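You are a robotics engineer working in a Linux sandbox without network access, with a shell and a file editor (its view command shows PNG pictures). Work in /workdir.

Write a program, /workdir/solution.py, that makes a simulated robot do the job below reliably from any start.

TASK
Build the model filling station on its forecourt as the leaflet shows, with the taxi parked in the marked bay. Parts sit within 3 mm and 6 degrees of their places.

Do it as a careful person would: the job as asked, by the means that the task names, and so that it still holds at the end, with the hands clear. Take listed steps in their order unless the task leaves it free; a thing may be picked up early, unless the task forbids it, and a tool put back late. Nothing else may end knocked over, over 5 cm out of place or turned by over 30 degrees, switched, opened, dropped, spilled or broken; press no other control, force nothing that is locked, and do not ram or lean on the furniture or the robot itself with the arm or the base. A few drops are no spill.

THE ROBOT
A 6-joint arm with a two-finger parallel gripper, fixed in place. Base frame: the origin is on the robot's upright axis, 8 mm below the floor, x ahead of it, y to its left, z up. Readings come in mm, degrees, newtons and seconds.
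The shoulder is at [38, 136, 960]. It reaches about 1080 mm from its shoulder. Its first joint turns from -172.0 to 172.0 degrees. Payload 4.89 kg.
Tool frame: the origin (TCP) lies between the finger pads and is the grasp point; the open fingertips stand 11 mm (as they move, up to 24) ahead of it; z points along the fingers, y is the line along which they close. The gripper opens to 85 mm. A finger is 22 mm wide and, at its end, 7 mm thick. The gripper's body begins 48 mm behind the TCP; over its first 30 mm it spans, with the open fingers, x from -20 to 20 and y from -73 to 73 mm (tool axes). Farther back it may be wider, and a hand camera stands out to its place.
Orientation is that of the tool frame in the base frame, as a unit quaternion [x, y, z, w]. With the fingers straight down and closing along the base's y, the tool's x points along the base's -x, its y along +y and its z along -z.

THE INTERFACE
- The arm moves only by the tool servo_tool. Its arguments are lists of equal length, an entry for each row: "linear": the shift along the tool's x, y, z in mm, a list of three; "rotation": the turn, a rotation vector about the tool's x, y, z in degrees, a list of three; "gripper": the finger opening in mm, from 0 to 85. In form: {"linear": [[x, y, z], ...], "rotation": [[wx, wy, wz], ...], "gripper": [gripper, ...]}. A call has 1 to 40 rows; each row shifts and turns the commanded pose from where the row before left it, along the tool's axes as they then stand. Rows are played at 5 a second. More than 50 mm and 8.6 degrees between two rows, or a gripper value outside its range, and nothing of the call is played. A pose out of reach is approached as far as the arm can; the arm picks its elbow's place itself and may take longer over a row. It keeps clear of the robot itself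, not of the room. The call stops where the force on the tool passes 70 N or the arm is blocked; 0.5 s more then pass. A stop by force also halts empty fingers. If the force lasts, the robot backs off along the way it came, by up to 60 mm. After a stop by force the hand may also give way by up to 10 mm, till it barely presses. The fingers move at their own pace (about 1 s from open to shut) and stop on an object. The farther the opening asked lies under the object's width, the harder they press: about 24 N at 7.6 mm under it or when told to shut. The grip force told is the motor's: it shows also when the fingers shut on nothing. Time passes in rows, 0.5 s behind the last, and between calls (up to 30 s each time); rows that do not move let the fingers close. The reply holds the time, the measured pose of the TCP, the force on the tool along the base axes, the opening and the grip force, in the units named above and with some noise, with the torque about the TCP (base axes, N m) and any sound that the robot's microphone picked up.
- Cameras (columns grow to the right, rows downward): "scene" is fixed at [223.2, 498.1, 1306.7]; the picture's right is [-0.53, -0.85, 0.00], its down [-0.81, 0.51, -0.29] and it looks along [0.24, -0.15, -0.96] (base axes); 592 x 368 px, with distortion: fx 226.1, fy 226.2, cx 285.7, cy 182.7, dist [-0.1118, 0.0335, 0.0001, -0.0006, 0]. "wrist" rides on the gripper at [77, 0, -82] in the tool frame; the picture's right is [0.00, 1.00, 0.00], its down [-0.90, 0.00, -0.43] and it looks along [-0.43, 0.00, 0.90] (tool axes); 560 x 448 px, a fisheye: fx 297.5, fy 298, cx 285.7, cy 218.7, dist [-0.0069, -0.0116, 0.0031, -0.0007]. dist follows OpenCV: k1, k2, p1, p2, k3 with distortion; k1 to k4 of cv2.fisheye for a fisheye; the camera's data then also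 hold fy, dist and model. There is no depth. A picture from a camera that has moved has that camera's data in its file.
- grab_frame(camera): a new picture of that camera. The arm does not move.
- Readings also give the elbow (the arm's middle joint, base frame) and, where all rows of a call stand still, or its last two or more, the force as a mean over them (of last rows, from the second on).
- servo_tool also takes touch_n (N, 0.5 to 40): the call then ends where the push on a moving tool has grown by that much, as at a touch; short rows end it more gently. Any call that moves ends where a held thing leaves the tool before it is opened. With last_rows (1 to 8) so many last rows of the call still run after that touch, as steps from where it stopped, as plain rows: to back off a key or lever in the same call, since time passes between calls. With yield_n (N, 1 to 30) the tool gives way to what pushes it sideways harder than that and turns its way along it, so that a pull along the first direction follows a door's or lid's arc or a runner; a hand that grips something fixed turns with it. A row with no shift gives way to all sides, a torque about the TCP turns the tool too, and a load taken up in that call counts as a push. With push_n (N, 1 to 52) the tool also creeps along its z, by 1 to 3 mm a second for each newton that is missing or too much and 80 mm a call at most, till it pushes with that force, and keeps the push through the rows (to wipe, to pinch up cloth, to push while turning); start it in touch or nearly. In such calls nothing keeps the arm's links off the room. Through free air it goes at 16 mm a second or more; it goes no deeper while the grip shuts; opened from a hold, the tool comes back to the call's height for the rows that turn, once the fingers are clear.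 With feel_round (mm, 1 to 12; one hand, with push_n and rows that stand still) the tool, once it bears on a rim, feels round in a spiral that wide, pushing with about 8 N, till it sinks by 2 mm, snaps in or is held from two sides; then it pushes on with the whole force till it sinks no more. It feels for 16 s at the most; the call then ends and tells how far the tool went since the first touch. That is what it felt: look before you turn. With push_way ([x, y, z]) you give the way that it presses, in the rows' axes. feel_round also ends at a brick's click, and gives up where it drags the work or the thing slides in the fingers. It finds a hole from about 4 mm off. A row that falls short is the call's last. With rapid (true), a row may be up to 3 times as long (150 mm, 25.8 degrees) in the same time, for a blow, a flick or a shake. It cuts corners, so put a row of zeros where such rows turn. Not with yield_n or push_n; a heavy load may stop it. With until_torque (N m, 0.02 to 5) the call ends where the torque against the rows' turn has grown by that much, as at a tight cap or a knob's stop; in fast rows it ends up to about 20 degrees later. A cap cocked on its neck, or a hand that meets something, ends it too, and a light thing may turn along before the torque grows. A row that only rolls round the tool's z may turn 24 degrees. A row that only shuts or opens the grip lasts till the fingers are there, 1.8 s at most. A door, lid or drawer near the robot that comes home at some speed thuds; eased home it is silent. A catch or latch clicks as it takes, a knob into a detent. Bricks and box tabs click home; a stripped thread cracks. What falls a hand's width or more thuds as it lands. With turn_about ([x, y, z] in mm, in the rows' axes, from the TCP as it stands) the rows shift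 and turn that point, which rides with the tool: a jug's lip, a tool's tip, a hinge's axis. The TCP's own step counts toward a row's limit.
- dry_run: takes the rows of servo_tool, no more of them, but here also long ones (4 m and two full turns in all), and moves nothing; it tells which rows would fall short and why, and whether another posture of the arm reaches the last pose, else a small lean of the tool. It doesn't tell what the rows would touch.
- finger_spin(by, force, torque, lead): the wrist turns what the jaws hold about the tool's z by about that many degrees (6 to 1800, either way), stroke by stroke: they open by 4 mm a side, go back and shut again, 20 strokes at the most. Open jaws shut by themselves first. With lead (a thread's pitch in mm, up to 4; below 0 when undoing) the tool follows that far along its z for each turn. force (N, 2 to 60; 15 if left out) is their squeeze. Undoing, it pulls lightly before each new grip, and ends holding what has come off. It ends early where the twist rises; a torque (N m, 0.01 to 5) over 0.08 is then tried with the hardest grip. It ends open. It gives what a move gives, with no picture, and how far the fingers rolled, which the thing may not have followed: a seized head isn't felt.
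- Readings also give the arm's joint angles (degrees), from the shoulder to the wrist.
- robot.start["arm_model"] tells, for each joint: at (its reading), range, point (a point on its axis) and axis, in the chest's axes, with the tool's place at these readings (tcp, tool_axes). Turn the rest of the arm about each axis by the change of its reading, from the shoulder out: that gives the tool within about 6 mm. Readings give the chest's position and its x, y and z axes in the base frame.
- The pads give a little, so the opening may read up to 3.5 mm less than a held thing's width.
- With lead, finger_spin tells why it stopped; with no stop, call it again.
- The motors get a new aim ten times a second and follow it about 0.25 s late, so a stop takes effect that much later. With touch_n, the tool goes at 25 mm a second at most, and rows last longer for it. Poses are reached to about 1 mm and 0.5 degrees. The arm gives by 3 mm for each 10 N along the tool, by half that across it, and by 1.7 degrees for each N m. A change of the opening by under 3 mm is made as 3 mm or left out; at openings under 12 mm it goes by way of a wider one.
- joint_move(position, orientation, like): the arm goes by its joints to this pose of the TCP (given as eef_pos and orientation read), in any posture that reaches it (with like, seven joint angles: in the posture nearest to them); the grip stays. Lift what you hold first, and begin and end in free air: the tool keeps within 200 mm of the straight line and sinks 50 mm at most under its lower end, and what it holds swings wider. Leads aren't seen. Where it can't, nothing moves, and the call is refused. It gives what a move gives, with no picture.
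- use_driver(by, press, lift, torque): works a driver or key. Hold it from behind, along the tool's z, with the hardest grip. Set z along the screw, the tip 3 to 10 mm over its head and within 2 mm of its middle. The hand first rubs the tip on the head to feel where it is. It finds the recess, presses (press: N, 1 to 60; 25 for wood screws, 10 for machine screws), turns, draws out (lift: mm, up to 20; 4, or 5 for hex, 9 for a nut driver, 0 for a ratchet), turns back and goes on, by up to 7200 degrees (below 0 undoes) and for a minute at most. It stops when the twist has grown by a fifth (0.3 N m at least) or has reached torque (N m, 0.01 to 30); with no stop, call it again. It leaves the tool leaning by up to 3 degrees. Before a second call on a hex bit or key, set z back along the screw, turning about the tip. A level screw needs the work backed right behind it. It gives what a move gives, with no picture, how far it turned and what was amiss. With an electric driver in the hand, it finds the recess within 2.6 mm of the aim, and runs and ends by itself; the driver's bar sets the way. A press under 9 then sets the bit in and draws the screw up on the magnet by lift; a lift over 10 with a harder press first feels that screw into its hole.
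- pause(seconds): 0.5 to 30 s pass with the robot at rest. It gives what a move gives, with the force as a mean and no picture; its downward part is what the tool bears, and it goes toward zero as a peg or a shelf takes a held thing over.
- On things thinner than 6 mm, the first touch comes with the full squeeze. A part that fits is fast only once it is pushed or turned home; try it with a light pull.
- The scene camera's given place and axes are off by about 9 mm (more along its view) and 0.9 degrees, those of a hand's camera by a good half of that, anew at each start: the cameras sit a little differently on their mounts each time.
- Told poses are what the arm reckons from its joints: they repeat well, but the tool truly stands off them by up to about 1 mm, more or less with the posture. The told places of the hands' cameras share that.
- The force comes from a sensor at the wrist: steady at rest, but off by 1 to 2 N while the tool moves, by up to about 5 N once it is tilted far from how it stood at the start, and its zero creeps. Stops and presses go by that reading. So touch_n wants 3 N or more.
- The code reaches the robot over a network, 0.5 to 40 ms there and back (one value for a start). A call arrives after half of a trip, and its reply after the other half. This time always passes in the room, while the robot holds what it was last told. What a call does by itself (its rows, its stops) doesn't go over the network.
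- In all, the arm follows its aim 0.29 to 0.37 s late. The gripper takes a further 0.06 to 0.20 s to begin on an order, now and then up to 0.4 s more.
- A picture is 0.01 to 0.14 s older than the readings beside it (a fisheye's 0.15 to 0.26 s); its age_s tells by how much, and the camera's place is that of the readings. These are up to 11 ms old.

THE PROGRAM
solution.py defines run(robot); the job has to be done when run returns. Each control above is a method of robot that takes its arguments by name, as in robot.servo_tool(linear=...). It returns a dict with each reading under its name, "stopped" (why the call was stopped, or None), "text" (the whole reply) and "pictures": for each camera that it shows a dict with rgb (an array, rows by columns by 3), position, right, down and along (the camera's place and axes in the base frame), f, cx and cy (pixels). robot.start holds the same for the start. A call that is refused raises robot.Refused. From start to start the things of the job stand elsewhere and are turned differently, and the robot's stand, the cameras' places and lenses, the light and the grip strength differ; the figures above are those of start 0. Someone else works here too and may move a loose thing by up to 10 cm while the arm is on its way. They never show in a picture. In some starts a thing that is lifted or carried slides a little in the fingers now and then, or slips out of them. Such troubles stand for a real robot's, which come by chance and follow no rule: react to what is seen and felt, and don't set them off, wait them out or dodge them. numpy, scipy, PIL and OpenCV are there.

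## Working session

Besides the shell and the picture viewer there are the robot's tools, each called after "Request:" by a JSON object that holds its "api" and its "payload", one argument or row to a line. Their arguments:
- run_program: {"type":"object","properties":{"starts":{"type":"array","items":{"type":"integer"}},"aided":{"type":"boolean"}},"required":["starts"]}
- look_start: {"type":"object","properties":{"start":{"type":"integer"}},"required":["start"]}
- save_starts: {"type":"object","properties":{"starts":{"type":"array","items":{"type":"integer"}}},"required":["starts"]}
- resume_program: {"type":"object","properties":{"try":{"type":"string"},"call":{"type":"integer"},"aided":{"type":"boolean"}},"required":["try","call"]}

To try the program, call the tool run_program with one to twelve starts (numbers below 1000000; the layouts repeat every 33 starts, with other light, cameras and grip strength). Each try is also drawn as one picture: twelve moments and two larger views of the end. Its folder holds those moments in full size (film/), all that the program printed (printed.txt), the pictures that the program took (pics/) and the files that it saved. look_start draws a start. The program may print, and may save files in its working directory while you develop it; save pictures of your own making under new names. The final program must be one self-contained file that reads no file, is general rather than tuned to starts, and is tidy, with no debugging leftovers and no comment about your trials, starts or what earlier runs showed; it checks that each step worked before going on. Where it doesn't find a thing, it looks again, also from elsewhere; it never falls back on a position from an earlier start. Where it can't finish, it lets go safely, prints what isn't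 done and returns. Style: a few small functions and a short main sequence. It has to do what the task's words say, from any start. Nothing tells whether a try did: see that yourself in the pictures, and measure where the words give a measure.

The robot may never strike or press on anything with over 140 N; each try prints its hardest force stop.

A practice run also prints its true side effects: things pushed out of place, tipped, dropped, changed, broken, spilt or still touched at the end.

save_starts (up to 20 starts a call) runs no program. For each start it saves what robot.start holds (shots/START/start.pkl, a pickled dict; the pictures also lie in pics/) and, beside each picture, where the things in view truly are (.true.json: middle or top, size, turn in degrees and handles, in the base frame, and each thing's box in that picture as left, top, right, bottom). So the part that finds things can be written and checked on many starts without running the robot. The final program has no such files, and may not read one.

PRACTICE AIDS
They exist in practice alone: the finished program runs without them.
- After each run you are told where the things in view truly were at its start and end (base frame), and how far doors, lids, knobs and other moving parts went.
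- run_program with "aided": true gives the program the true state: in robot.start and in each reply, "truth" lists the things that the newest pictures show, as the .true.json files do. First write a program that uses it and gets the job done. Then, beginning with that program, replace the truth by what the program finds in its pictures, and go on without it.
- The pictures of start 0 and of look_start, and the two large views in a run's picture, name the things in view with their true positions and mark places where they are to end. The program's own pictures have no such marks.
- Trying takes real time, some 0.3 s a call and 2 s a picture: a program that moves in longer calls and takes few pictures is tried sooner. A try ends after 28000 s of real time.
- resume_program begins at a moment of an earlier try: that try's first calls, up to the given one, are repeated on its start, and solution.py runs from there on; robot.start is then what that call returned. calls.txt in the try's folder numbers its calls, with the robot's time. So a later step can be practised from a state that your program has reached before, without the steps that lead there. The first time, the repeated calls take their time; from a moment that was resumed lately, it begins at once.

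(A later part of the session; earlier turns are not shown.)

```bash
cd /workdir && sed -n 420,860p solution.py
```

```text
        start = misses(values)
        slopes = np.array([misses(values + step) - start for step in 0.01 * np.eye(len(values))]).T / 0.01
        step = np.zeros(len(values))
        for scale in np.geomspace(reach, reach / 4, 8):
            weights = strength / (1 + ((start + slopes @ step) / scale) ** 2)
            normal = slopes.T * weights @ slopes + belief
            step = -np.linalg.solve(normal, slopes.T * weights @ start + belief @ values)
        values = values + step
    support = ((abs(misses(values)) < 1.2) & (strength > 0)).sum() / max(len(strength), 20)
    return Fit(values, np.sqrt(np.diag(inv(normal))), support)


LEVEL = [10, 10, 1.5, 0.01, 0.01, 10]


def measure(shape, place, views, slack=LEVEL, **options):
    """Refines the pose of something that stands still; slack is along and about the base's axes."""
    pivot = pose(*carry(place, shape.middle))

    def moved(values):
        return pivot @ motion(values) @ inv(pivot) @ place

    result = fit(shape, views, lambda values, view: inv(view.camera) @ moved(values), slack, **options)
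    return moved(result.values), result.support


def calibrate(views, court):
    """The camera's true mount and the forecourt's pose, from views of it from several sides."""
    result = fit(FORECOURT, views, lambda x, view: inv(view.camera @ motion(x[6:])) @ court @ motion(x),
                 [20, 20, 20, 0.05, 0.05, 5, 4, 4, 4, 0.6, 0.6, 0.6], reaches=(12, 8, 5, 3, 2, 2))
    return views[0].mount @ motion(result.values[6:]), court @ motion(result.values), result.support


# ---------------------------------------------------------------- searching by colour

# Pitch and roll of the ways in which a part may lie.
UPRIGHT = [(0, 0)]
TUMBLED = [(0, 90), (90, 0)]
ASKEW = [(25, 0), (50, 0), (0, 30), (0, 60), (0, 90), (0, 120)]

# How far a fit may tilt a part, how far it seeks edges, and how much its result is trusted.
RESTING, LEANING = (0.01, (5, 3, 2), 1), (15, (12, 8, 5, 3, 2), 0.85)


def colour_match(view, shape, place, shifts=np.zeros((1, 3)), screens=()):
    """How well a view's colours fit a shape at each shift from place, and the share of it in sight."""
    points, colours, weights = shape.stencil((inv(place) @ view.camera)[:3, 3])
    points = carry(inv(view.camera) @ place, points)
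    weights = weights * view.shows(points, screens)
    pixels = view.project(np.float32(points) + np.float32(shifts @ view.camera[:3, :3])[:, None])
    total = sum(sample(view.likeness(c), pixels[:, colours == c]) @ weights[colours == c] for c in set(colours))
    share = weights[weights > 0].sum()
    return total / max(share, 0.7), share


def quality(shape, place, views, screens=()):
    """How surely a shape stands at place, by colours and edges together; None if no view shows it."""
    marks, weights = [], []
    for view in views:
        match, share = colour_match(view, shape, place, screens=screens)
        if share > 0.45:
            T = inv(view.camera) @ place
            edges = find_edges(view, shape, T, 3, screens)
            hits = edges.weights * (norm(view.project(carry(T, edges.points)) - edges.pixels, axis=1) < 1.3)
            marks.append(match[0] * max(share, 0.7) / share * (hits > 0).sum() / max(len(hits), 1))
            weights.append(share / norm(T[:3, 3]) ** 2)
    return np.average(marks, weights=weights) if marks else None


def likely_spots(view, shape, spots, rest):
    """The spots where the view shows one of the shape's colours, with its first colour close by."""
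    middles = carry(inv(view.camera), spots + carry(rest, shape.middle))
    seen = view.shows(middles)
    if not seen.any():
        return spots[seen]
    at = tuple(view.project(middles[seen]).round().astype(int).T[::-1])
    span = int(2 * shape.radius * view.picture["f"] / np.percentile(norm(middles[seen], axis=1), 20))
    covered = cv2.dilate(np.max([view.likeness(c) for c in set(shape.colours)], axis=0), np.ones((5, 5)))
    nearby = cv2.dilate(view.likeness(shape.colours[0]), np.ones((span, span)))
    return spots[seen][(covered[at] > 0.5) & (nearby[at] > 0.6)]


def candidates(view, shape, spots, tumble, screens):
    """The best few poses of a shape that rests over one of the spots, by one view's colours."""
    rest, period = shape.resting(*tumble), 360 if any(tumble) else shape.period
    spots = likely_spots(view, shape, spots, rest)

    def scores(group, yaws):
        return np.array([colour_match(view, shape, pose(*group.mean(0), yaw) @ rest, group - group.mean(0))[0]
                         for yaw in yaws])

    rough, tiles = np.zeros(len(spots)), np.floor(spots[:, :2] / 80)
    for tile in np.unique(tiles, axis=0):
        inside = (tiles == tile).all(1)
        rough[inside] = scores(spots[inside], range(0, period, 45)).max(0)
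    for other, place in screens:
        rough[other.distance(carry(inv(place), spots + carry(raised(rest, 4), shape.middle))) < 6] = 0
    found, yaws = [], np.arange(0, period, np.clip(450 // shape.radius, 6, 15))
    while len(found) < 6 and rough.max(initial=0) > 0.15:
        away = norm(spots - spots[rough.argmax()], axis=1)
        group = spots[away < 10 + shape.radius / 3]
        fine = scores(group, yaws)
        turn, spot = np.unravel_index(fine.argmax(), fine.shape)
        found.append((fine.max(), pose(*group[spot], yaws[turn]) @ rest))
        rough[away < 10 + shape.radius / 3] = 0
    found.sort(key=lambda entry: -entry[0])
    return [place for score, place in found if score > 0.25 and not overlaps(shape, place, screens)][:3]


def overlaps(shape, place, others):
    """Whether a shape at place would stand in the same room as one of the others."""
    points = carry(raised(place, 2), (thinned(shape.points, 40) + shape.middle) / 2)
    return any((other.distance(carry(inv(T), points)) < 3).mean() > 0.3 for other, T in others)


def refine(shape, rough, views, screens, stances=(RESTING, LEANING)):
    """The pose near a rough one in which a shape lies flat or leans on something, with its quality."""
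    found = []
    for lean, reaches, trust in stances:
        place, _ = measure(shape, rough, views, [8, 8, 3, lean, lean, 10], reaches=reaches, screens=screens)
        afloat = np.clip(abs(shape.bottom(place) - shape.bottom(rough)) - 2, 0, 4)
        found.append(((quality(shape, place, views, screens) or 0) * (trust - 0.05 * afloat), place))
    return best(found)


def search(shape, views, spots, tumbles, screens, **options):
    """Poses in which a shape seems to rest over the spots, each with its quality."""
    found = []
    for view, tumble in product(views, tumbles):
        for rough in candidates(view, shape, spots, tumble, screens):
            mark, place = refine(shape, rough, views, screens, **options)
            found.append((mark * (0.9 if any(tumble) else 1), place))
    return found


def best(entries):
    """The entry with the highest first item."""
    return max(entries, key=lambda entry: entry[0])


def bare_ground(view, spots):
    """The spots at which a view shows the mat or a tray."""
    spots = spots[view.shows(carry(inv(view.camera), spots))]
    columns, rows = view.project(carry(inv(view.camera), spots)).round().astype(int).T
    return spots[cv2.erode(view.likeness(COLOURS.index("ground")), np.ones((5, 5)))[rows, columns] > 0.8]


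def area(place, xs, ys, step=3):
    return carry(place, [[x, y, 0] for x in np.arange(*xs, step) for y in np.arange(*ys, step)])


def spot_forecourt(view, centre, half=400, step=4):
    """A rough pose of the forecourt, by matching its plan to the view laid flat round centre."""
    def plan(size):
        u, v = np.meshgrid(*[np.arange(-size, size + 1, step)] * 2)
        return np.stack([u, v, np.full(u.shape, DECK)], -1)

    def tones(rgb):
        r, g, b = np.log(np.float32(rgb) + 20).transpose(2, 0, 1)
        return np.dstack([r - g, g - b, (r + g + b) / 8])

    flat = tones(sample(view.rgb, view.project(carry(inv(view.camera), plan(half) + centre))))
    colours = FORECOURT.cast(np.array([0, 0, 1e5]), plan(188).reshape(-1, 3))[1].reshape(plan(188).shape[:2])
    drawing, found = tones(np.vstack([RGB, MAT])[colours]), []
    for yaw in range(0, 360, 4):
        turned = rotate(drawing, -yaw, reshape=False, order=1, mode="nearest")
        _, score, _, corner = cv2.minMaxLoc(cv2.matchTemplate(flat, turned, cv2.TM_CCOEFF_NORMED))
        found.append((score, *(np.array(corner) * step + 188 - half + centre[:2]), centre[2], yaw))
    return pose(*max(found)[1:])


def white_balance(view, court):
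    """Channel gains that make the forecourt's asphalt grey."""
    pixels = view.project(carry(inv(view.camera), area(raised(court, DECK), (-130, 0), (-70, 30), 10)))
    asphalt = np.median(sample(view.rgb, pixels[None])[0], axis=0)
    return asphalt.mean() / asphalt


def mat_bearing(picture):
    """The rough bearing of the green mat from the robot, by a picture of the scene camera."""
    r, g, b = np.log(cv2.blur(picture["rgb"], (5, 5)) + 20.0).transpose(2, 0, 1)
    rows, columns = np.nonzero(cv2.erode(np.uint8((g > r + 0.1) & (g > b)), np.ones((5, 5))))
    if not len(rows):
        return bearing(picture["position"])
    pixel = [np.median(columns) - picture["cx"], np.median(rows) - picture["cy"], picture["f"]]
    ray = camera_pose(picture)[:3, :3] @ pixel
    return bearing(picture["position"] + ray * (DESK_HEIGHT - picture["position"][2]) / ray[2])


# ---------------------------------------------------------------- the arm

SHOULDER = np.array([60, 0, 960])
STRETCH, WRIST_OFFSET, WRIST_LINK, HAND_LENGTH = 815, 134, 100, 242
DESK_HEIGHT = 740
WIDE = 85


class Trouble(Exception):
    """A step did not work."""


def upright_tool(point):
    """The tool at a point with its fingers down and its last joint in the middle of its range."""
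    ahead = (point - SHOULDER)[:2]
    return pose(*point, bearing(ahead) - np.degrees(np.arcsin(min(WRIST_OFFSET / norm(ahead), 1))), 180)


def wrist_joints(tool):
    """The places of the wrist's three joints, from the hand to the end of the forearm."""
    wrist = upright_tool(carry(tool, [0, 0, -HAND_LENGTH]))
    side = wrist[:3, 1]
    return np.cumsum([wrist[:3, 3], -WRIST_LINK * unit(np.cross(tool[:3, 2], side)), -WRIST_OFFSET * side], axis=0)


def wrist_turn(tool):
    """The rotation vector that leads from the upright tool to this one."""
    return between(upright_tool(carry(tool, [0, 0, -HAND_LENGTH])), tool)[3:]


def reachable(tool):
    span = norm(wrist_joints(tool)[2] - SHOULDER)
    return tool[2, 2] < -0.45 and 250 < span < STRETCH and norm(wrist_turn(tool)) < 160


class Arm:
    """Moves the tool to poses, works the gripper and takes pictures with the hand camera."""

    def __init__(self, robot):
        self.robot, self.reading, self.jaws = robot, robot.start, WIDE
        self.aim, self.gains = tool_pose(robot.start), np.ones(3)
        self.mount = self.told_mount = inv(self.aim) @ camera_pose(robot.start["pictures"]["wrist"])

    @property
    def tool(self):
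        return tool_pose(self.reading)

    def play(self, rows, **options):
        """Sends rows of shift and turn; False if the arm was stopped."""
        for first in range(0, len(rows), 40):
            some = np.array(rows[first:first + 40])
            self.reading = self.robot.servo_tool(linear=some[:, :3].tolist(), rotation=some[:, 3:].tolist(),
                                                 gripper=[float(self.jaws)] * len(some), **options)
            if self.reading["stopped"]:
                self.aim = self.tool
                return False
        return True

    def move(self, *targets, pace=35, **options):
        """Goes straight from target to target, at pace mm a row."""
        rows = []
        for target, length in zip(targets, np.broadcast_to(pace, len(targets))):
            step = between(self.aim, target)
            count = int(max(norm(step[:3]) / length, norm(step[3:]) / 8)) + 1
            rows += [np.r_[step[:3] @ motion(step * n / count)[:3, :3], step[3:]] / count for n in range(count)]
            self.aim = target
        return self.play(rows, **options)

    def settle(self, target, point, tolerance):
        """Brings a point that rides with the tool right to its place. The arm ignores short steps, hence the run-up."""
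        for _ in range(5):
            stopped = not self.move(target @ motion([2, 2, -3, 1, 1, 1]), target, target, target)
            miss, aside = between(target, self.tool), norm((carry(self.tool, point) - carry(target, point))[:2])
            if stopped or max(aside, abs(miss[5])) < tolerance:
                break
            self.aim = self.aim @ motion(miss / 2)

    def grip(self, opening):
        self.jaws = min(opening, WIDE)
        self.play(np.zeros((3, 6)))

    def snap(self):
        """A picture, once the arm has come to rest."""
        self.reading = self.robot.pause(seconds=0.8)
        self.aim = self.aim @ motion(between(self.aim, self.tool) / 5)
        picture = self.robot.grab_frame(camera="wrist")["pictures"]["wrist"]
        return View(picture, self.tool, self.reading["opening"], self.mount, self.gains)


# ---------------------------------------------------------------- the kit and the desk

# A hold has the tool's pose in a part's frame as the fingers come down, and once they have closed.
Grip = namedtuple("Grip", "centre width depth")
Hold = namedtuple("Hold", "taking tool width")
Move = namedtuple("Move", "hold goal final")


def pinch(width, z, depth=10, yaw=0, roll=0, x=0):
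    """A grip across a part's y (before yaw and roll), with the fingertips depth beyond (x, 0, z)."""
    return Grip(pose(x, 0, z, yaw, roll=roll), width, depth)


COUNTER_GRIPS = [pinch(14, 16, 8), pinch(40, 16, 8, yaw=90), pinch(30, 15, roll=90)]
LONG_GRIPS = [pinch(5, 53)] + [pinch(62, 31, 2, roll=90, x=x) for x in (0, 28, -28)]
SHORT_GRIPS = [pinch(5, 50), pinch(55, 40, 2, yaw=90), pinch(62, 31, 2, roll=90)]
PUMP_GRIPS = [pinch(14, 25), pinch(20, 25, yaw=90), pinch(49, 25, roll=90)]
CANOPY_GRIPS = [pinch(8, 19, 9), pinch(60, 19, 9, yaw=90), pinch(8, 19, 9, x=22), pinch(8, 19, 9, x=-22)]
SIGN_GRIPS = [pinch(8, 77, 13), pinch(34, 77, 13, yaw=90), pinch(8, 32, 8, yaw=45), pinch(8, 32, 8, yaw=135)]

# Name, shape, seat on the forecourt, how deep it goes into its seat, and grips in order of preference.
LEAFLET = [
    ("shop counter", COUNTER, pose(SHOP_X, 52, DECK), 6, COUNTER_GRIPS),
    ("window wall", WINDOW_WALL, pose(SHOP_X, SHOP_Y - 31, DECK), 54, LONG_GRIPS),
    ("long wall", LONG_WALL, pose(SHOP_X, SHOP_Y + 31, DECK), 54, LONG_GRIPS),
    ("left short wall", SHORT_WALL, pose(SHOP_X - 48, SHOP_Y, DECK, 90), 54, SHORT_GRIPS),
    ("right short wall", SHORT_WALL, pose(SHOP_X + 48, SHOP_Y, DECK, 90), 54, SHORT_GRIPS),
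    ("roof", ROOF, pose(SHOP_X, SHOP_Y, DECK + 56), 6, [pinch(8, 23, 11), pinch(72, 23, yaw=90)]),
    ("pump island", ISLAND, pose(ISLAND_X, ISLAND_Y, DECK), 6, [pinch(30, 4, 3.5)]),
    ("green pump", GREEN_PUMP, pose(ISLAND_X - 17, ISLAND_Y, DECK + 9), 6, PUMP_GRIPS),
    ("yellow pump", YELLOW_PUMP, pose(ISLAND_X + 17, ISLAND_Y, DECK + 9), 6, PUMP_GRIPS),
    ("left column", COLUMN, pose(ISLAND_X - 51, ISLAND_Y, DECK + 9), 7, [pinch(11, 52, 12)]),
    ("right column", COLUMN, pose(ISLAND_X + 51, ISLAND_Y, DECK + 9), 7, [pinch(11, 52, 12)]),
    ("canopy", CANOPY, pose(ISLAND_X, ISLAND_Y, DECK + 83), 6, CANOPY_GRIPS),
    ("pole sign", SIGN, pose(-110, 68, DECK), 6, SIGN_GRIPS),
    ("taxi", TAXI, pose(BAY_X, BAY_Y, DECK), 0, [pinch(38, 14, 12)]),
]
HEADROOM = 135
SHELTERED = (GREEN_PUMP, YELLOW_PUMP, COLUMN)
WOBBLY = SHELTERED + (ROOF, CANOPY, SIGN)


class Part:
    """A part of the kit: where it is thought to be, where else it may be, and which grips have failed on it."""

    def __init__(self, name, shape, seat, sink, grips):
        self.name, self.shape, self.seat, self.sink, self.grips = name, shape, seat, sink, grips
        self.tumbles = UPRIGHT if shape in (ROOF, ISLAND, CANOPY, TAXI) else UPRIGHT + TUMBLED
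        self.place, self.leads, self.fumbles = None, [], []
        self.fitted = self.doubted = False
        self.steps = self.setbacks = 0


class Desk:
    """What is known of the work: the forecourt's pose, the mat's outline, the parts and what the hand holds."""

    def __init__(self, robot):
        self.arm, self.parts = Arm(robot), [Part(*entry) for entry in LEAFLET]
        self.court = self.origin = pose(z=DESK_HEIGHT)
        self.held = self.hold = None
        self.mat, self.swing, self.shaken = np.zeros((0, 3)), 0, False

    def things(self, but=None):
        """Shape and pose of all that stands on the desk."""
        return [(FORECOURT, self.court)] + [
            (part.shape, self.court @ part.seat if part.fitted else part.place) for part in self.parts
            if part.place is not None and part not in (but, self.held)]

    def cover(self, part):
        """The canopy, if it is over a part's seat."""
        canopy = next(other for other in self.parts if other.shape is CANOPY)
        up = canopy.place is not None and norm((canopy.place - self.court @ canopy.seat)[:2, 3]) < 60
        return canopy if up and part.shape in SHELTERED else None

    def load(self, tool):
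        """Shape and pose of what the hand holds, as a list."""
        return [(self.held.shape, tool @ inv(self.hold.tool))] if self.held else []

    def lifted(self, tool):
        """A tool pose raised so far that the hand and its load pass over everything."""
        bodies = [(hand_shape(self.arm.jaws), tool)] + self.load(tool)
        lowest = min(shape.bottom(place) for shape, place in bodies)
        return raised(tool, max(0, self.origin[2, 3] + HEADROOM - lowest))

    def travel(self, target):
        """Goes up, across and down to a pose, turning the wrist through the middle of its range."""
        ends = [np.r_[T[:3, 3], wrist_turn(T), carry(T, [0, 0, -HAND_LENGTH])] for T in (self.arm.aim, target)]
        way = [pose(*step[:3] - step[6:]) @ upright_tool(step[6:]) @ motion([0, 0, 0, *step[3:6]])
               for step in np.linspace(*ends, 2 + int(norm(ends[1] - ends[0]) / 150))]
        if not self.arm.move(*map(self.lifted, way), target):
            raise Trouble(f"the arm was stopped on its way ({self.arm.reading['stopped']})")

    def look(self, point, distance, turn=0, pitch=28):
        """A picture of a point, from a side given by turn and pitch degrees off straight down."""
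        heading, turn = bearing(point - SHOULDER), turn + self.swing
        if not self.held:
            self.arm.jaws = WIDE
        for lean, back in product(np.linspace(0, 1, 9), range(distance, 500, 10)):
            camera = pose(*point, heading + turn * (1 - lean / 2), 180 - pitch - 30 * lean) @ pose(z=-back, yaw=90)
            tool = camera @ inv(self.arm.told_mount)
            if reachable(tool) and np.allclose(self.lifted(tool), tool):
                self.travel(tool)
                return self.arm.snap()
        raise Trouble("it is too far away to be looked at")

    def clearance(self, shape, place, things):
        """The least gap between a shape and the mat, the leaflet behind the forecourt or one of the things."""
        x, y, z = carry(inv(self.origin) @ place, shape.points).T
        gaps = [z.min() + 2, np.maximum(120 + 0.45 * z - y, abs(x) - 250).min()]
        for other, T in things:
            relative = inv(place) @ T
            if shape.distance(carry(relative, [other.middle]))[0] < other.radius + 10:
                gaps += [shape.distance(carry(relative, other.points)).min(),
                         other.distance(carry(inv(relative), shape.points)).min()]
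        return min(gaps)


# ---------------------------------------------------------------- finding things

FAINT, LIKELY, SURE = 0.12, 0.21, 0.32


def check_forecourt(desk, view, guess, slack=(1, 1, 0.3, 0.001, 0.001, 0.3), **options):
    """Measures the forecourt near a guess in one picture; True if it is there."""
    before, desk.court = desk.court, guess
    screens = desk.things()[1:] + desk.load(view.tool)
    court, support = measure(FORECOURT, guess, [view], slack, screens=screens, **options)
    desk.court = court if support > 0.6 else before
    return support > 0.6


def sight_forecourt(desk, point, height_slack=0.3):
    """Seeks the forecourt in a picture taken from high over a point."""
    view = desk.look(point, 420)
    return any(check_forecourt(desk, view, guess, [20, 20, height_slack, 0.01, 0.01, 5], reaches=(10, 6, 4, 2))
               for guess in (spot_forecourt(view, point), desk.court))


def find_forecourt(desk):
    """Finds the forecourt, and on it the hand camera's true mount and colour cast."""
    arm = desk.arm
    heading = mat_bearing(arm.robot.start["pictures"]["scene"])
    for turn in (0, 20, -20, 45, -45, 70, -70):
        if sight_forecourt(desk, carry(pose(yaw=heading + turn), [850, 0, DESK_HEIGHT]), 20):
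            views = [desk.look(carry(desk.court, [0, -30, DECK]), *side)
                     for side in ((380, 0, 25), (230, 75, 35), (230, 0, 55), (230, -75, 35), (200, 0, 20))]
            mount, court, support = calibrate(views, desk.court)
            if support > 0.6:
                arm.mount, arm.gains = mount, white_balance(views[-1], court)
                desk.court = desk.origin = court
                return
    raise Trouble("the forecourt was not found")


def floor_spots(desk, centre, half_width, half_depth):
    """Points on the mat round centre, at the height of what a part would rest on there."""
    plane = pose(*centre[:2], desk.origin[2, 3] + 2, bearing(desk.origin[:3, 0]))
    spots = area(plane, (-half_width, half_width), (-half_depth, half_depth))
    spots[(abs(carry(inv(desk.court), spots))[:, :2] < [150, 100]).all(1), 2] += DECK - 2
    return spots[(spots[:, :2] @ desk.mat[:, :2].T + desk.mat[:, 2] < 0).all(1)]
```

```bash
cd /workdir && sed -n 860,1278p solution.py
```

```text
def scan_mat(desk):
    """Pictures of the desk strip by strip, each set with the points of the mat that it covers."""
    strips = [(carry(desk.origin, [x, -110, 0]), [desk.look(carry(desk.origin, [x, y, 0]), 290, turn)
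                                                  for y, turn in ((-220, -10), (-120, 35), (0, -20))])
              for x in (-330, 0, 330)]
    desk.mat = np.zeros((0, 3))
    ground = [bare_ground(view, floor_spots(desk, centre, 200, 290)) for centre, views in strips for view in views]
    desk.mat = ConvexHull(np.vstack(ground + [carry(desk.court, FORECOURT.corners)])[:, :2]).equations
    return [(views, floor_spots(desk, centre, 200, 290)) for centre, views in strips]


def distinct(found, least):
    """The poses that were found with more than the least quality, best first and each spot only once."""
    leads = []
    for mark, place in sorted(found, key=lambda entry: -entry[0]):
        if mark > least and all(norm(between(place, lead)[:3]) > 60 for lead in leads):
            leads.append(place)
    return leads


def survey(desk):
    """Notes where each loose part may be. One that is hard to see is sought in all pictures, then lying down."""
    strips = scan_mat(desk)
    whole = [([view for views, _ in strips for view in views], np.vstack([spots for _, spots in strips]))]
    loose = sorted((part for part in desk.parts if not part.fitted), key=lambda part: -part.shape.radius)
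    for part in loose:
        part.place = None
    for least, part in product((SURE, LIKELY, FAINT), loose):
        if part.place is None:
            tumbles, stances = (part.tumbles, [RESTING, LEANING]) if least == FAINT else (UPRIGHT, [RESTING])
            found = [entry for views, spots in (strips if least == SURE else whole)
                     for entry in search(part.shape, views, spots, tumbles, desk.things(), stances=stances)]
            part.leads = distinct(found, least)
            part.place = part.leads[0] if part.leads else None


def seats(desk, part):
    """The poses in which a part is in its seat."""
    return [desk.court @ part.seat @ pose(yaw=yaw) for yaw in range(0, 360, part.shape.period)]


def is_seated(desk, part, place):
    misses = [between(seat, place) for seat in seats(desk, part)]
    turn = 10 if part.shape is COLUMN else 5
    return any(norm(miss[:2]) < 2.2 and abs(miss[2]) < 3 and norm(miss[3:]) < turn for miss in misses)


def surroundings(desk, part, guess):
    """Where and how to seek a part: close to a guess, anywhere on the ground about it, or caught on something."""
    middle = carry(guess, part.shape.middle)
    yield area(pose(*middle[:2], part.shape.bottom(guess)), (-15, 16), (-15, 16)), UPRIGHT
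    yield floor_spots(desk, middle, 130, 130), part.tumbles
    if part.tumbles != UPRIGHT:
        layers = [pose(*middle[:2], desk.origin[2, 3] + height) for height in range(DECK, 90, 8)]
        yield np.vstack([area(layer, (-45, 46), (-45, 46), 4) for layer in layers]), ASKEW


def inspect(desk, part, guess):
    """Looks closely at where a part is thought to be, and round about. Gives the pictures if it is there."""
    shape, screens = part.shape, desk.things(part)
    turn, pitch = (25, 55) if desk.cover(part) else (40, 30)
    for _ in range(3):
        expected, middle = guess, carry(guess, shape.middle)
        views = [desk.look(middle, 180, side * turn, pitch) for side in (-1, 1)]
        mark, guess = refine(shape, guess, views, screens)
        for spots, tumbles in surroundings(desk, part, expected):
            found = search(shape, views, spots, tumbles, screens)
            mark, guess = best([(mark, guess)] + [entry for entry in found if entry[0] > 1.1 * mark])
            if mark > (LIKELY if is_seated(desk, part, guess) else SURE):
                break
        if mark < FAINT:
            break
        if mark > LIKELY and norm(carry(guess, shape.middle) - middle) < 30:
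            part.place = guess
            return views
    return None


def locate(desk, part):
    """Finds a part where it was last, or else anywhere on the mat. Gives close pictures of it."""
    views = part.place is not None and inspect(desk, part, part.place)
    if not views:
        survey(desk)
        views = next(filter(None, (inspect(desk, part, lead) for lead in part.leads[:3])), None)
    if not views:
        raise Trouble("it was not found")
    return views


def review(desk):
    """Looks whether the fitted parts that are easily dislodged are still in their seats."""
    desk.shaken = False
    for part in desk.parts:
        if part.fitted and part.shape in WOBBLY and inspect(desk, part, desk.court @ part.seat):
            part.fitted = is_seated(desk, part, part.place)


# ---------------------------------------------------------------- planning holds

TILTS = [0, 15, -15, 30, -30, 45, -45, 51, -51, 60, -60]
TWISTS = [pose(), pose(roll=12), pose(roll=-12), pose(yaw=22), pose(yaw=-22)]


def is_like(tool, other):
    """Whether two tool poses put the fingers in much the same place."""
    return norm(carry(tool, [0, 0, -50]) - carry(other, [0, 0, -50])) < 3 and abs(tool[:3, 1] @ other[:3, 1]) > 0.8


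def holds(part, grip, tilt, shallower, twist):
    """The ways to take a part by one grip where it lies, with the tool tilted about the line of its jaws.

    With a twist the jaws come down askew, and turn the part into line as they close.
    """
    floor, tip, half = part.shape.bottom(part.place), tip_length(grip.width), grip.width / 2
    fingertips = list(product((-11, 11), (-half - 10, half + 10), [tip]))
    between_pads = list(product((-9, -4, 0, 4, 9), (2 - half, half - 2), (tip - 2, tip - 8)))
    for turn, flip in product(range(0, 180, part.shape.period), (0, 180)):
        spot = pose(yaw=turn) @ grip.centre
        centre = part.place @ spot @ twist
        if abs(centre[2, 1]) < 0.6:
            downward = bearing(-centre[2, [2, 0]])
            tool = centre @ pose(pitch=downward + tilt) @ pose(z=grip.depth - shallower - tip, yaw=flip)
            tool = raised(tool, max(0, floor + 0.5 - carry(tool, fingertips)[:, 2].min()))
            hold = Hold(inv(part.place) @ tool, spot @ inv(centre) @ tool, grip.width)
            caught = part.shape.distance(carry(hold.tool, between_pads)).min() < 0
            if caught and not any(is_like(tool, fumble) for fumble in part.fumbles):
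                yield hold


def ease(desk, part, place, grasp, opening):
    """How freely the hand gets to a part at place (grasp is the tool in the part's frame); below 0 if it cannot."""
    tool = place @ grasp
    if not (reachable(tool) and reachable(raised(tool, desk.origin[2, 3] + HEADROOM - place[2, 3]))):
        return -1
    hand, others, joints = hand_shape(min(opening, WIDE)), desk.things(part), wrist_joints(tool)
    links = np.vstack([joints, np.linspace(joints[2], SHOULDER, 20)])
    nearest = min(shape.distance(carry(inv(T), links)).min() for shape, T in others)
    if links[:, 2].min() < desk.origin[2, 3] + 90 or nearest < 55:
        return -1
    if desk.clearance(hand, tool, others + [(part.shape, place)]) < 0.5:
        return -1
    room = min(desk.clearance(hand, raised(tool, 5), others), 5)
    return 10 + room - norm(wrist_turn(tool)) / 40 - 6 * abs(tool[2, 1])


def plan(desk, part, goals, twist=TWISTS[0], final=False):
    """The easiest move that takes a part from where it lies to one of the goals, or None."""
    tilts, grips = (TILTS[:5], part.grips[:2]) if final else (TILTS, part.grips)
    for tilt, grip, shallower in product(tilts, grips, (0, 4, 8)):
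        options = []
        for hold in holds(part, grip, tilt, shallower, twist):
            taking = ease(desk, part, part.place, hold.taking, hold.width + 14)
            for goal in goals if taking > 0 else []:
                putting = ease(desk, part, goal, hold.tool, hold.width + 7)
                if putting > 0:
                    turning = norm(between(part.place, goal)[3:])
                    options.append((taking + putting - turning / 25, Move(hold, goal, final)))
        if options:
            return best(options)[1]
    return None


def spare_places(desk, part, attitude=np.eye(4)):
    """Poses of a part in an attitude, turned all ways, on free ground well within reach."""
    attitude = pose(*-carry(attitude, part.shape.middle)) @ attitude
    attitude = raised(attitude, -part.shape.bottom(attitude))
    spots = [desk.origin @ pose(0, -250), desk.origin @ pose(0, -180), desk.court @ pose(BAY_X, BAY_Y - 10, DECK)]
    places = [spot @ pose(yaw=yaw) @ attitude for spot in spots for yaw in range(0, 360, 30)]
    return [place for place in places if desk.clearance(part.shape, raised(place, 8), desk.things(part)) > 7]


def halfway_places(desk, part):
    """Sets of poses from which a part is easier to fit: upright, on end, or turned to lie across the desk."""
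    yield spare_places(desk, part)
    if part.grips is LONG_GRIPS:
        yield spare_places(desk, part, pose(pitch=90)) + spare_places(desk, part, pose(pitch=-90))
    length = 0 if part.grips is LONG_GRIPS else 2
    yield [place for place in spare_places(desk, part, part.place) if abs(place[:3, length] @ desk.origin[:3, 1]) < 0.3]


def next_move(desk, part, aside):
    """The way to get on with a part: into its seat, or else aside, to a place from where that is easier."""
    detours = (plan(desk, part, places, twist) for twist in TWISTS for places in halfway_places(desk, part))
    move = not aside and plan(desk, part, seats(desk, part), final=True) or next(filter(None, detours), None)
    if not move:
        raise Trouble("there is no way to take it")
    return move


# ---------------------------------------------------------------- handling

def look_last(desk, part, views):
    """Measures a part once more from just above it, where a thin one may hardly show: so it is doubted only once."""
    view, screens = desk.arm.snap(), desk.things(part)
    part.place, _ = measure(part.shape, part.place, views + [view], [2, 2, 2, 0.01, 0.01, 2], screens=screens)
    mark = quality(part.shape, part.place, [view], screens)
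    part.doubted = not part.doubted and mark is not None and mark < FAINT
    if part.doubted:
        raise Trouble("it seems to have been moved")


def pick(desk, part, hold, views):
    """Takes a part and lifts it a little."""
    arm, tip = desk.arm, tip_length(hold.width)
    arm.jaws = min(hold.width + 14, WIDE)
    back = pose(z=part.shape.bottom(inv(hold.taking)) - tip - 8)
    desk.travel(part.place @ hold.taking @ back)
    look_last(desk, part, views)
    tool = part.place @ hold.taking
    part.fumbles.append(tool)
    arm.settle(tool @ back, [0, 0, tip], 0.6)
    arm.move(*3 * [raised(tool, -0.5)], pace=3, touch_n=6)
    x, _, z, _, pitch, _ = between(tool, arm.tool)
    if z < -3:
        arm.move(tool @ back, pace=10)
        raise Trouble("the fingers met something")
    arm.grip(0)
    desk.held, desk.hold = part, hold._replace(tool=hold.tool @ motion([x, 0, z, 0, pitch, 0]))
    if not is_holding(desk):
        release(desk, part.place)
        raise Trouble("the fingers missed it")
    part.fumbles.clear()
    arm.move(raised(tool, 25), pace=5)
    check_grip(desk)


def is_holding(desk):
    return abs(desk.arm.reading["opening"] - desk.hold.width) < 3.5


def check_grip(desk):
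    if not is_holding(desk):
        raise Trouble("it has slipped")


def release(desk, place):
    """Lets go of the held part, which is then thought to be at place, and backs away from it."""
    arm = desk.arm
    arm.grip(max(desk.hold.width + 6, arm.reading["opening"] + 6, 13))
    desk.held.place, desk.held, desk.hold = place, None, None
    arm.move(arm.aim @ pose(z=-60), pace=10)
    arm.jaws = WIDE


def set_down(desk, place):
    """Stands the held part on free ground, by touch."""
    tool = place @ desk.hold.tool
    desk.travel(raised(tool, 40))
    desk.arm.move(raised(tool, 12), raised(tool, -5), pace=[2, 1], touch_n=4)
    release(desk, place)


def ring(radius, count):
    return [(radius * np.cos(angle), radius * np.sin(angle)) for angle in np.arange(count) * 2 * np.pi / count]


# Offsets at which a part is tried. The second misses on purpose, to feel how high a miss stands.
PROBES = [(0, 0), (0, 3.2), (0, 0)] + ring(0.9, 6) + ring(1.7, 10)


def hover(desk, seat):
    """Carries the held part to just over a seat (in the forecourt's frame), measuring the forecourt on the way."""
    arm, above = desk.arm, raised(seat, desk.held.sink + 16) @ desk.hold.tool
    desk.travel(desk.lifted(desk.court @ above))
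    if not (check_forecourt(desk, arm.snap(), desk.court) or sight_forecourt(desk, desk.court[:3, 3])):
        raise Trouble("the forecourt is not where it was")
    check_grip(desk)
    desk.travel(raised(desk.court @ above, 15))
    if not arm.move(desk.court @ above, pace=5, touch_n=6):
        raise Trouble("it has slipped")
    check_forecourt(desk, arm.snap(), desk.court)
    check_grip(desk)


def insert(desk, seat):
    """Feels the held part down into a seat and lets go."""
    arm, sink = desk.arm, desk.held.sink

    def tool(height, x=0, y=0):
        return desk.court @ seat @ pose(x, y, height) @ desk.hold.tool

    hover(desk, seat)
    home, highest = (1.8 if 0 < sink < 10 else 18), 0
    for x, y in PROBES:
        arm.settle(tool(max(sink, highest) + 12, x, y), inv(desk.hold.tool)[:3, 3], 0.35)
        check_grip(desk)
        heights = [sink - 3, 8, -4] if sink > 10 else [-4]
        arm.move(*[tool(height, x, y) for height in heights], pace=[0.8, 4, 0.8][:len(heights)], touch_n=5)
        check_grip(desk)
        height = arm.tool[2, 3] - tool(0)[2, 3]
        if height < max(home, highest - 0.6 * sink):
            return release(desk, desk.court @ seat)
        highest = max(highest, height)
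        arm.move(tool(max(sink, highest) + 12, x, y), pace=5)
    raise Trouble("it does not go into its seat")


def landing(desk):
    """Where the part that was held has probably come down: on its seat, where it was taken, or on the mat."""
    part, place = desk.held, desk.arm.tool @ inv(desk.hold.tool)
    below = [T for T in seats(desk, part) + [part.place] if norm((T - place)[:2, 3]) < 30]
    return below[0] if below else raised(place, desk.origin[2, 3] - part.shape.bottom(place))


def free_hand(desk):
    """After a failed step, sets down what the hand holds, or notes where it fell."""
    part, hold = desk.held, desk.hold
    if desk.held:
        desk.arm.grip(0)
    if desk.held and desk.arm.reading["opening"] > 2.5:
        places = [(ease(desk, part, place, hold.tool, hold.width + 7), place)
                  for place in spare_places(desk, part, part.place)]
        with suppress(Trouble):
            set_down(desk, best([(0, part.place)] + places)[1])
    if desk.held:
        release(desk, landing(desk))
        desk.shaken = True


def bring(desk, part, views, aside=False):
    """Takes a part and puts it into its seat or on free ground."""
    hold, goal, final = next_move(desk, part, aside)
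    part.fitted = False
    pick(desk, part, hold, views)
    if final:
        insert(desk, inv(desk.court) @ goal)
    else:
        set_down(desk, goal)


def advance(desk, part):
    """Looks whether a part is in its seat and does what comes next. A fall and the last part call for a review."""
    views, cover = locate(desk, part), desk.cover(part)
    part.fitted = is_seated(desk, part, part.place)
    if desk.shaken or all(other.fitted for other in desk.parts):
        review(desk)
    elif not part.fitted and cover:
        bring(desk, cover, locate(desk, cover), aside=True)
    elif not part.fitted:
        bring(desk, part, views)


# After each setback a part is looked at from other sides, turned by so many degrees.
SWINGS = [0, 10, -10, 0, 20, -20, 0, 35, -35]


def build(desk, parts):
    """Works on the first part that is not in its seat, until there is none."""
    while part := next((part for part in parts if not part.fitted), None):
        if part.setbacks == len(SWINGS) or part.steps == 20:
            raise Trouble(f"the {part.name} could not be fitted")
        part.steps, desk.swing = part.steps + 1, SWINGS[part.setbacks]
        try:
            advance(desk, part)
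        except Trouble as trouble:
            print(f"{part.name}: {trouble}")
            part.setbacks += 1
            free_hand(desk)


# ---------------------------------------------------------------- sliding the forecourt

def shortfall(desk):
    """How far the forecourt has to come in for the upright hand to reach every seat."""
    def in_reach(shift):
        return all(reachable(upright_tool(carry(desk.court, [*part.seat[:2, 3] - [0, shift], HEADROOM + 100])))
                   for part in desk.parts)

    return next((shift for shift in range(0, 120, 5) if in_reach(shift)), 120)


def slide_forecourt(desk, tool, shift, opening, closing):
    """Sets the fingers to the forecourt (tool is in its frame) and slides it along its own y."""
    arm = desk.arm
    arm.jaws = opening
    desk.travel(desk.court @ tool @ pose(z=-40))
    if arm.move(desk.court @ tool, pace=5, touch_n=6):
        arm.grip(closing)
        desk.court = desk.court @ pose(y=shift)
        arm.move(desk.court @ tool, desk.court @ tool, pace=5, touch_n=20)
        arm.grip(opening)
    arm.move(arm.aim @ pose(z=-40), pace=10)
    if not sight_forecourt(desk, desk.court[:3, 3]):
        raise Trouble("the forecourt was not found after sliding it")


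def draw_forecourt_near(desk):
    """Pulls the forecourt in by a corner post while some seat is out of reach."""
    for _ in range(3):
        if shortfall(desk):
            slide_forecourt(desk, pose(SHOP_X - 48, SHOP_Y - 36, 68, 90, 165), -shortfall(desk) - 8, 40, 0)


def push_forecourt_back(desk):
    """Pushes the forecourt by its front edge back near to where it stood, as far as the last seats allow."""
    for _ in range(3):
        shift = between(desk.court, desk.origin)[1]
        if shift > 42:
            slide_forecourt(desk, pose(0, -116, 18, 90, 180), shift - 28, 80, 80)


def run(robot):
    desk = Desk(robot)
    shop = desk.parts[:6]
    try:
        find_forecourt(desk)
        survey(desk)
        draw_forecourt_near(desk)
        build(desk, shop)
        push_forecourt_back(desk)
        build(desk, desk.parts)
    except (Trouble, robot.Refused) as trouble:
        print(f"Stopped: {trouble}.")
    with suppress(Trouble, robot.Refused):
        free_hand(desk)
        desk.travel(tool_pose(robot.start))
    missing = [part.name for part in desk.parts if not part.fitted]
    print("Not done: " + ", ".join(missing) if missing else "The filling station is built and the taxi is parked.")
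```

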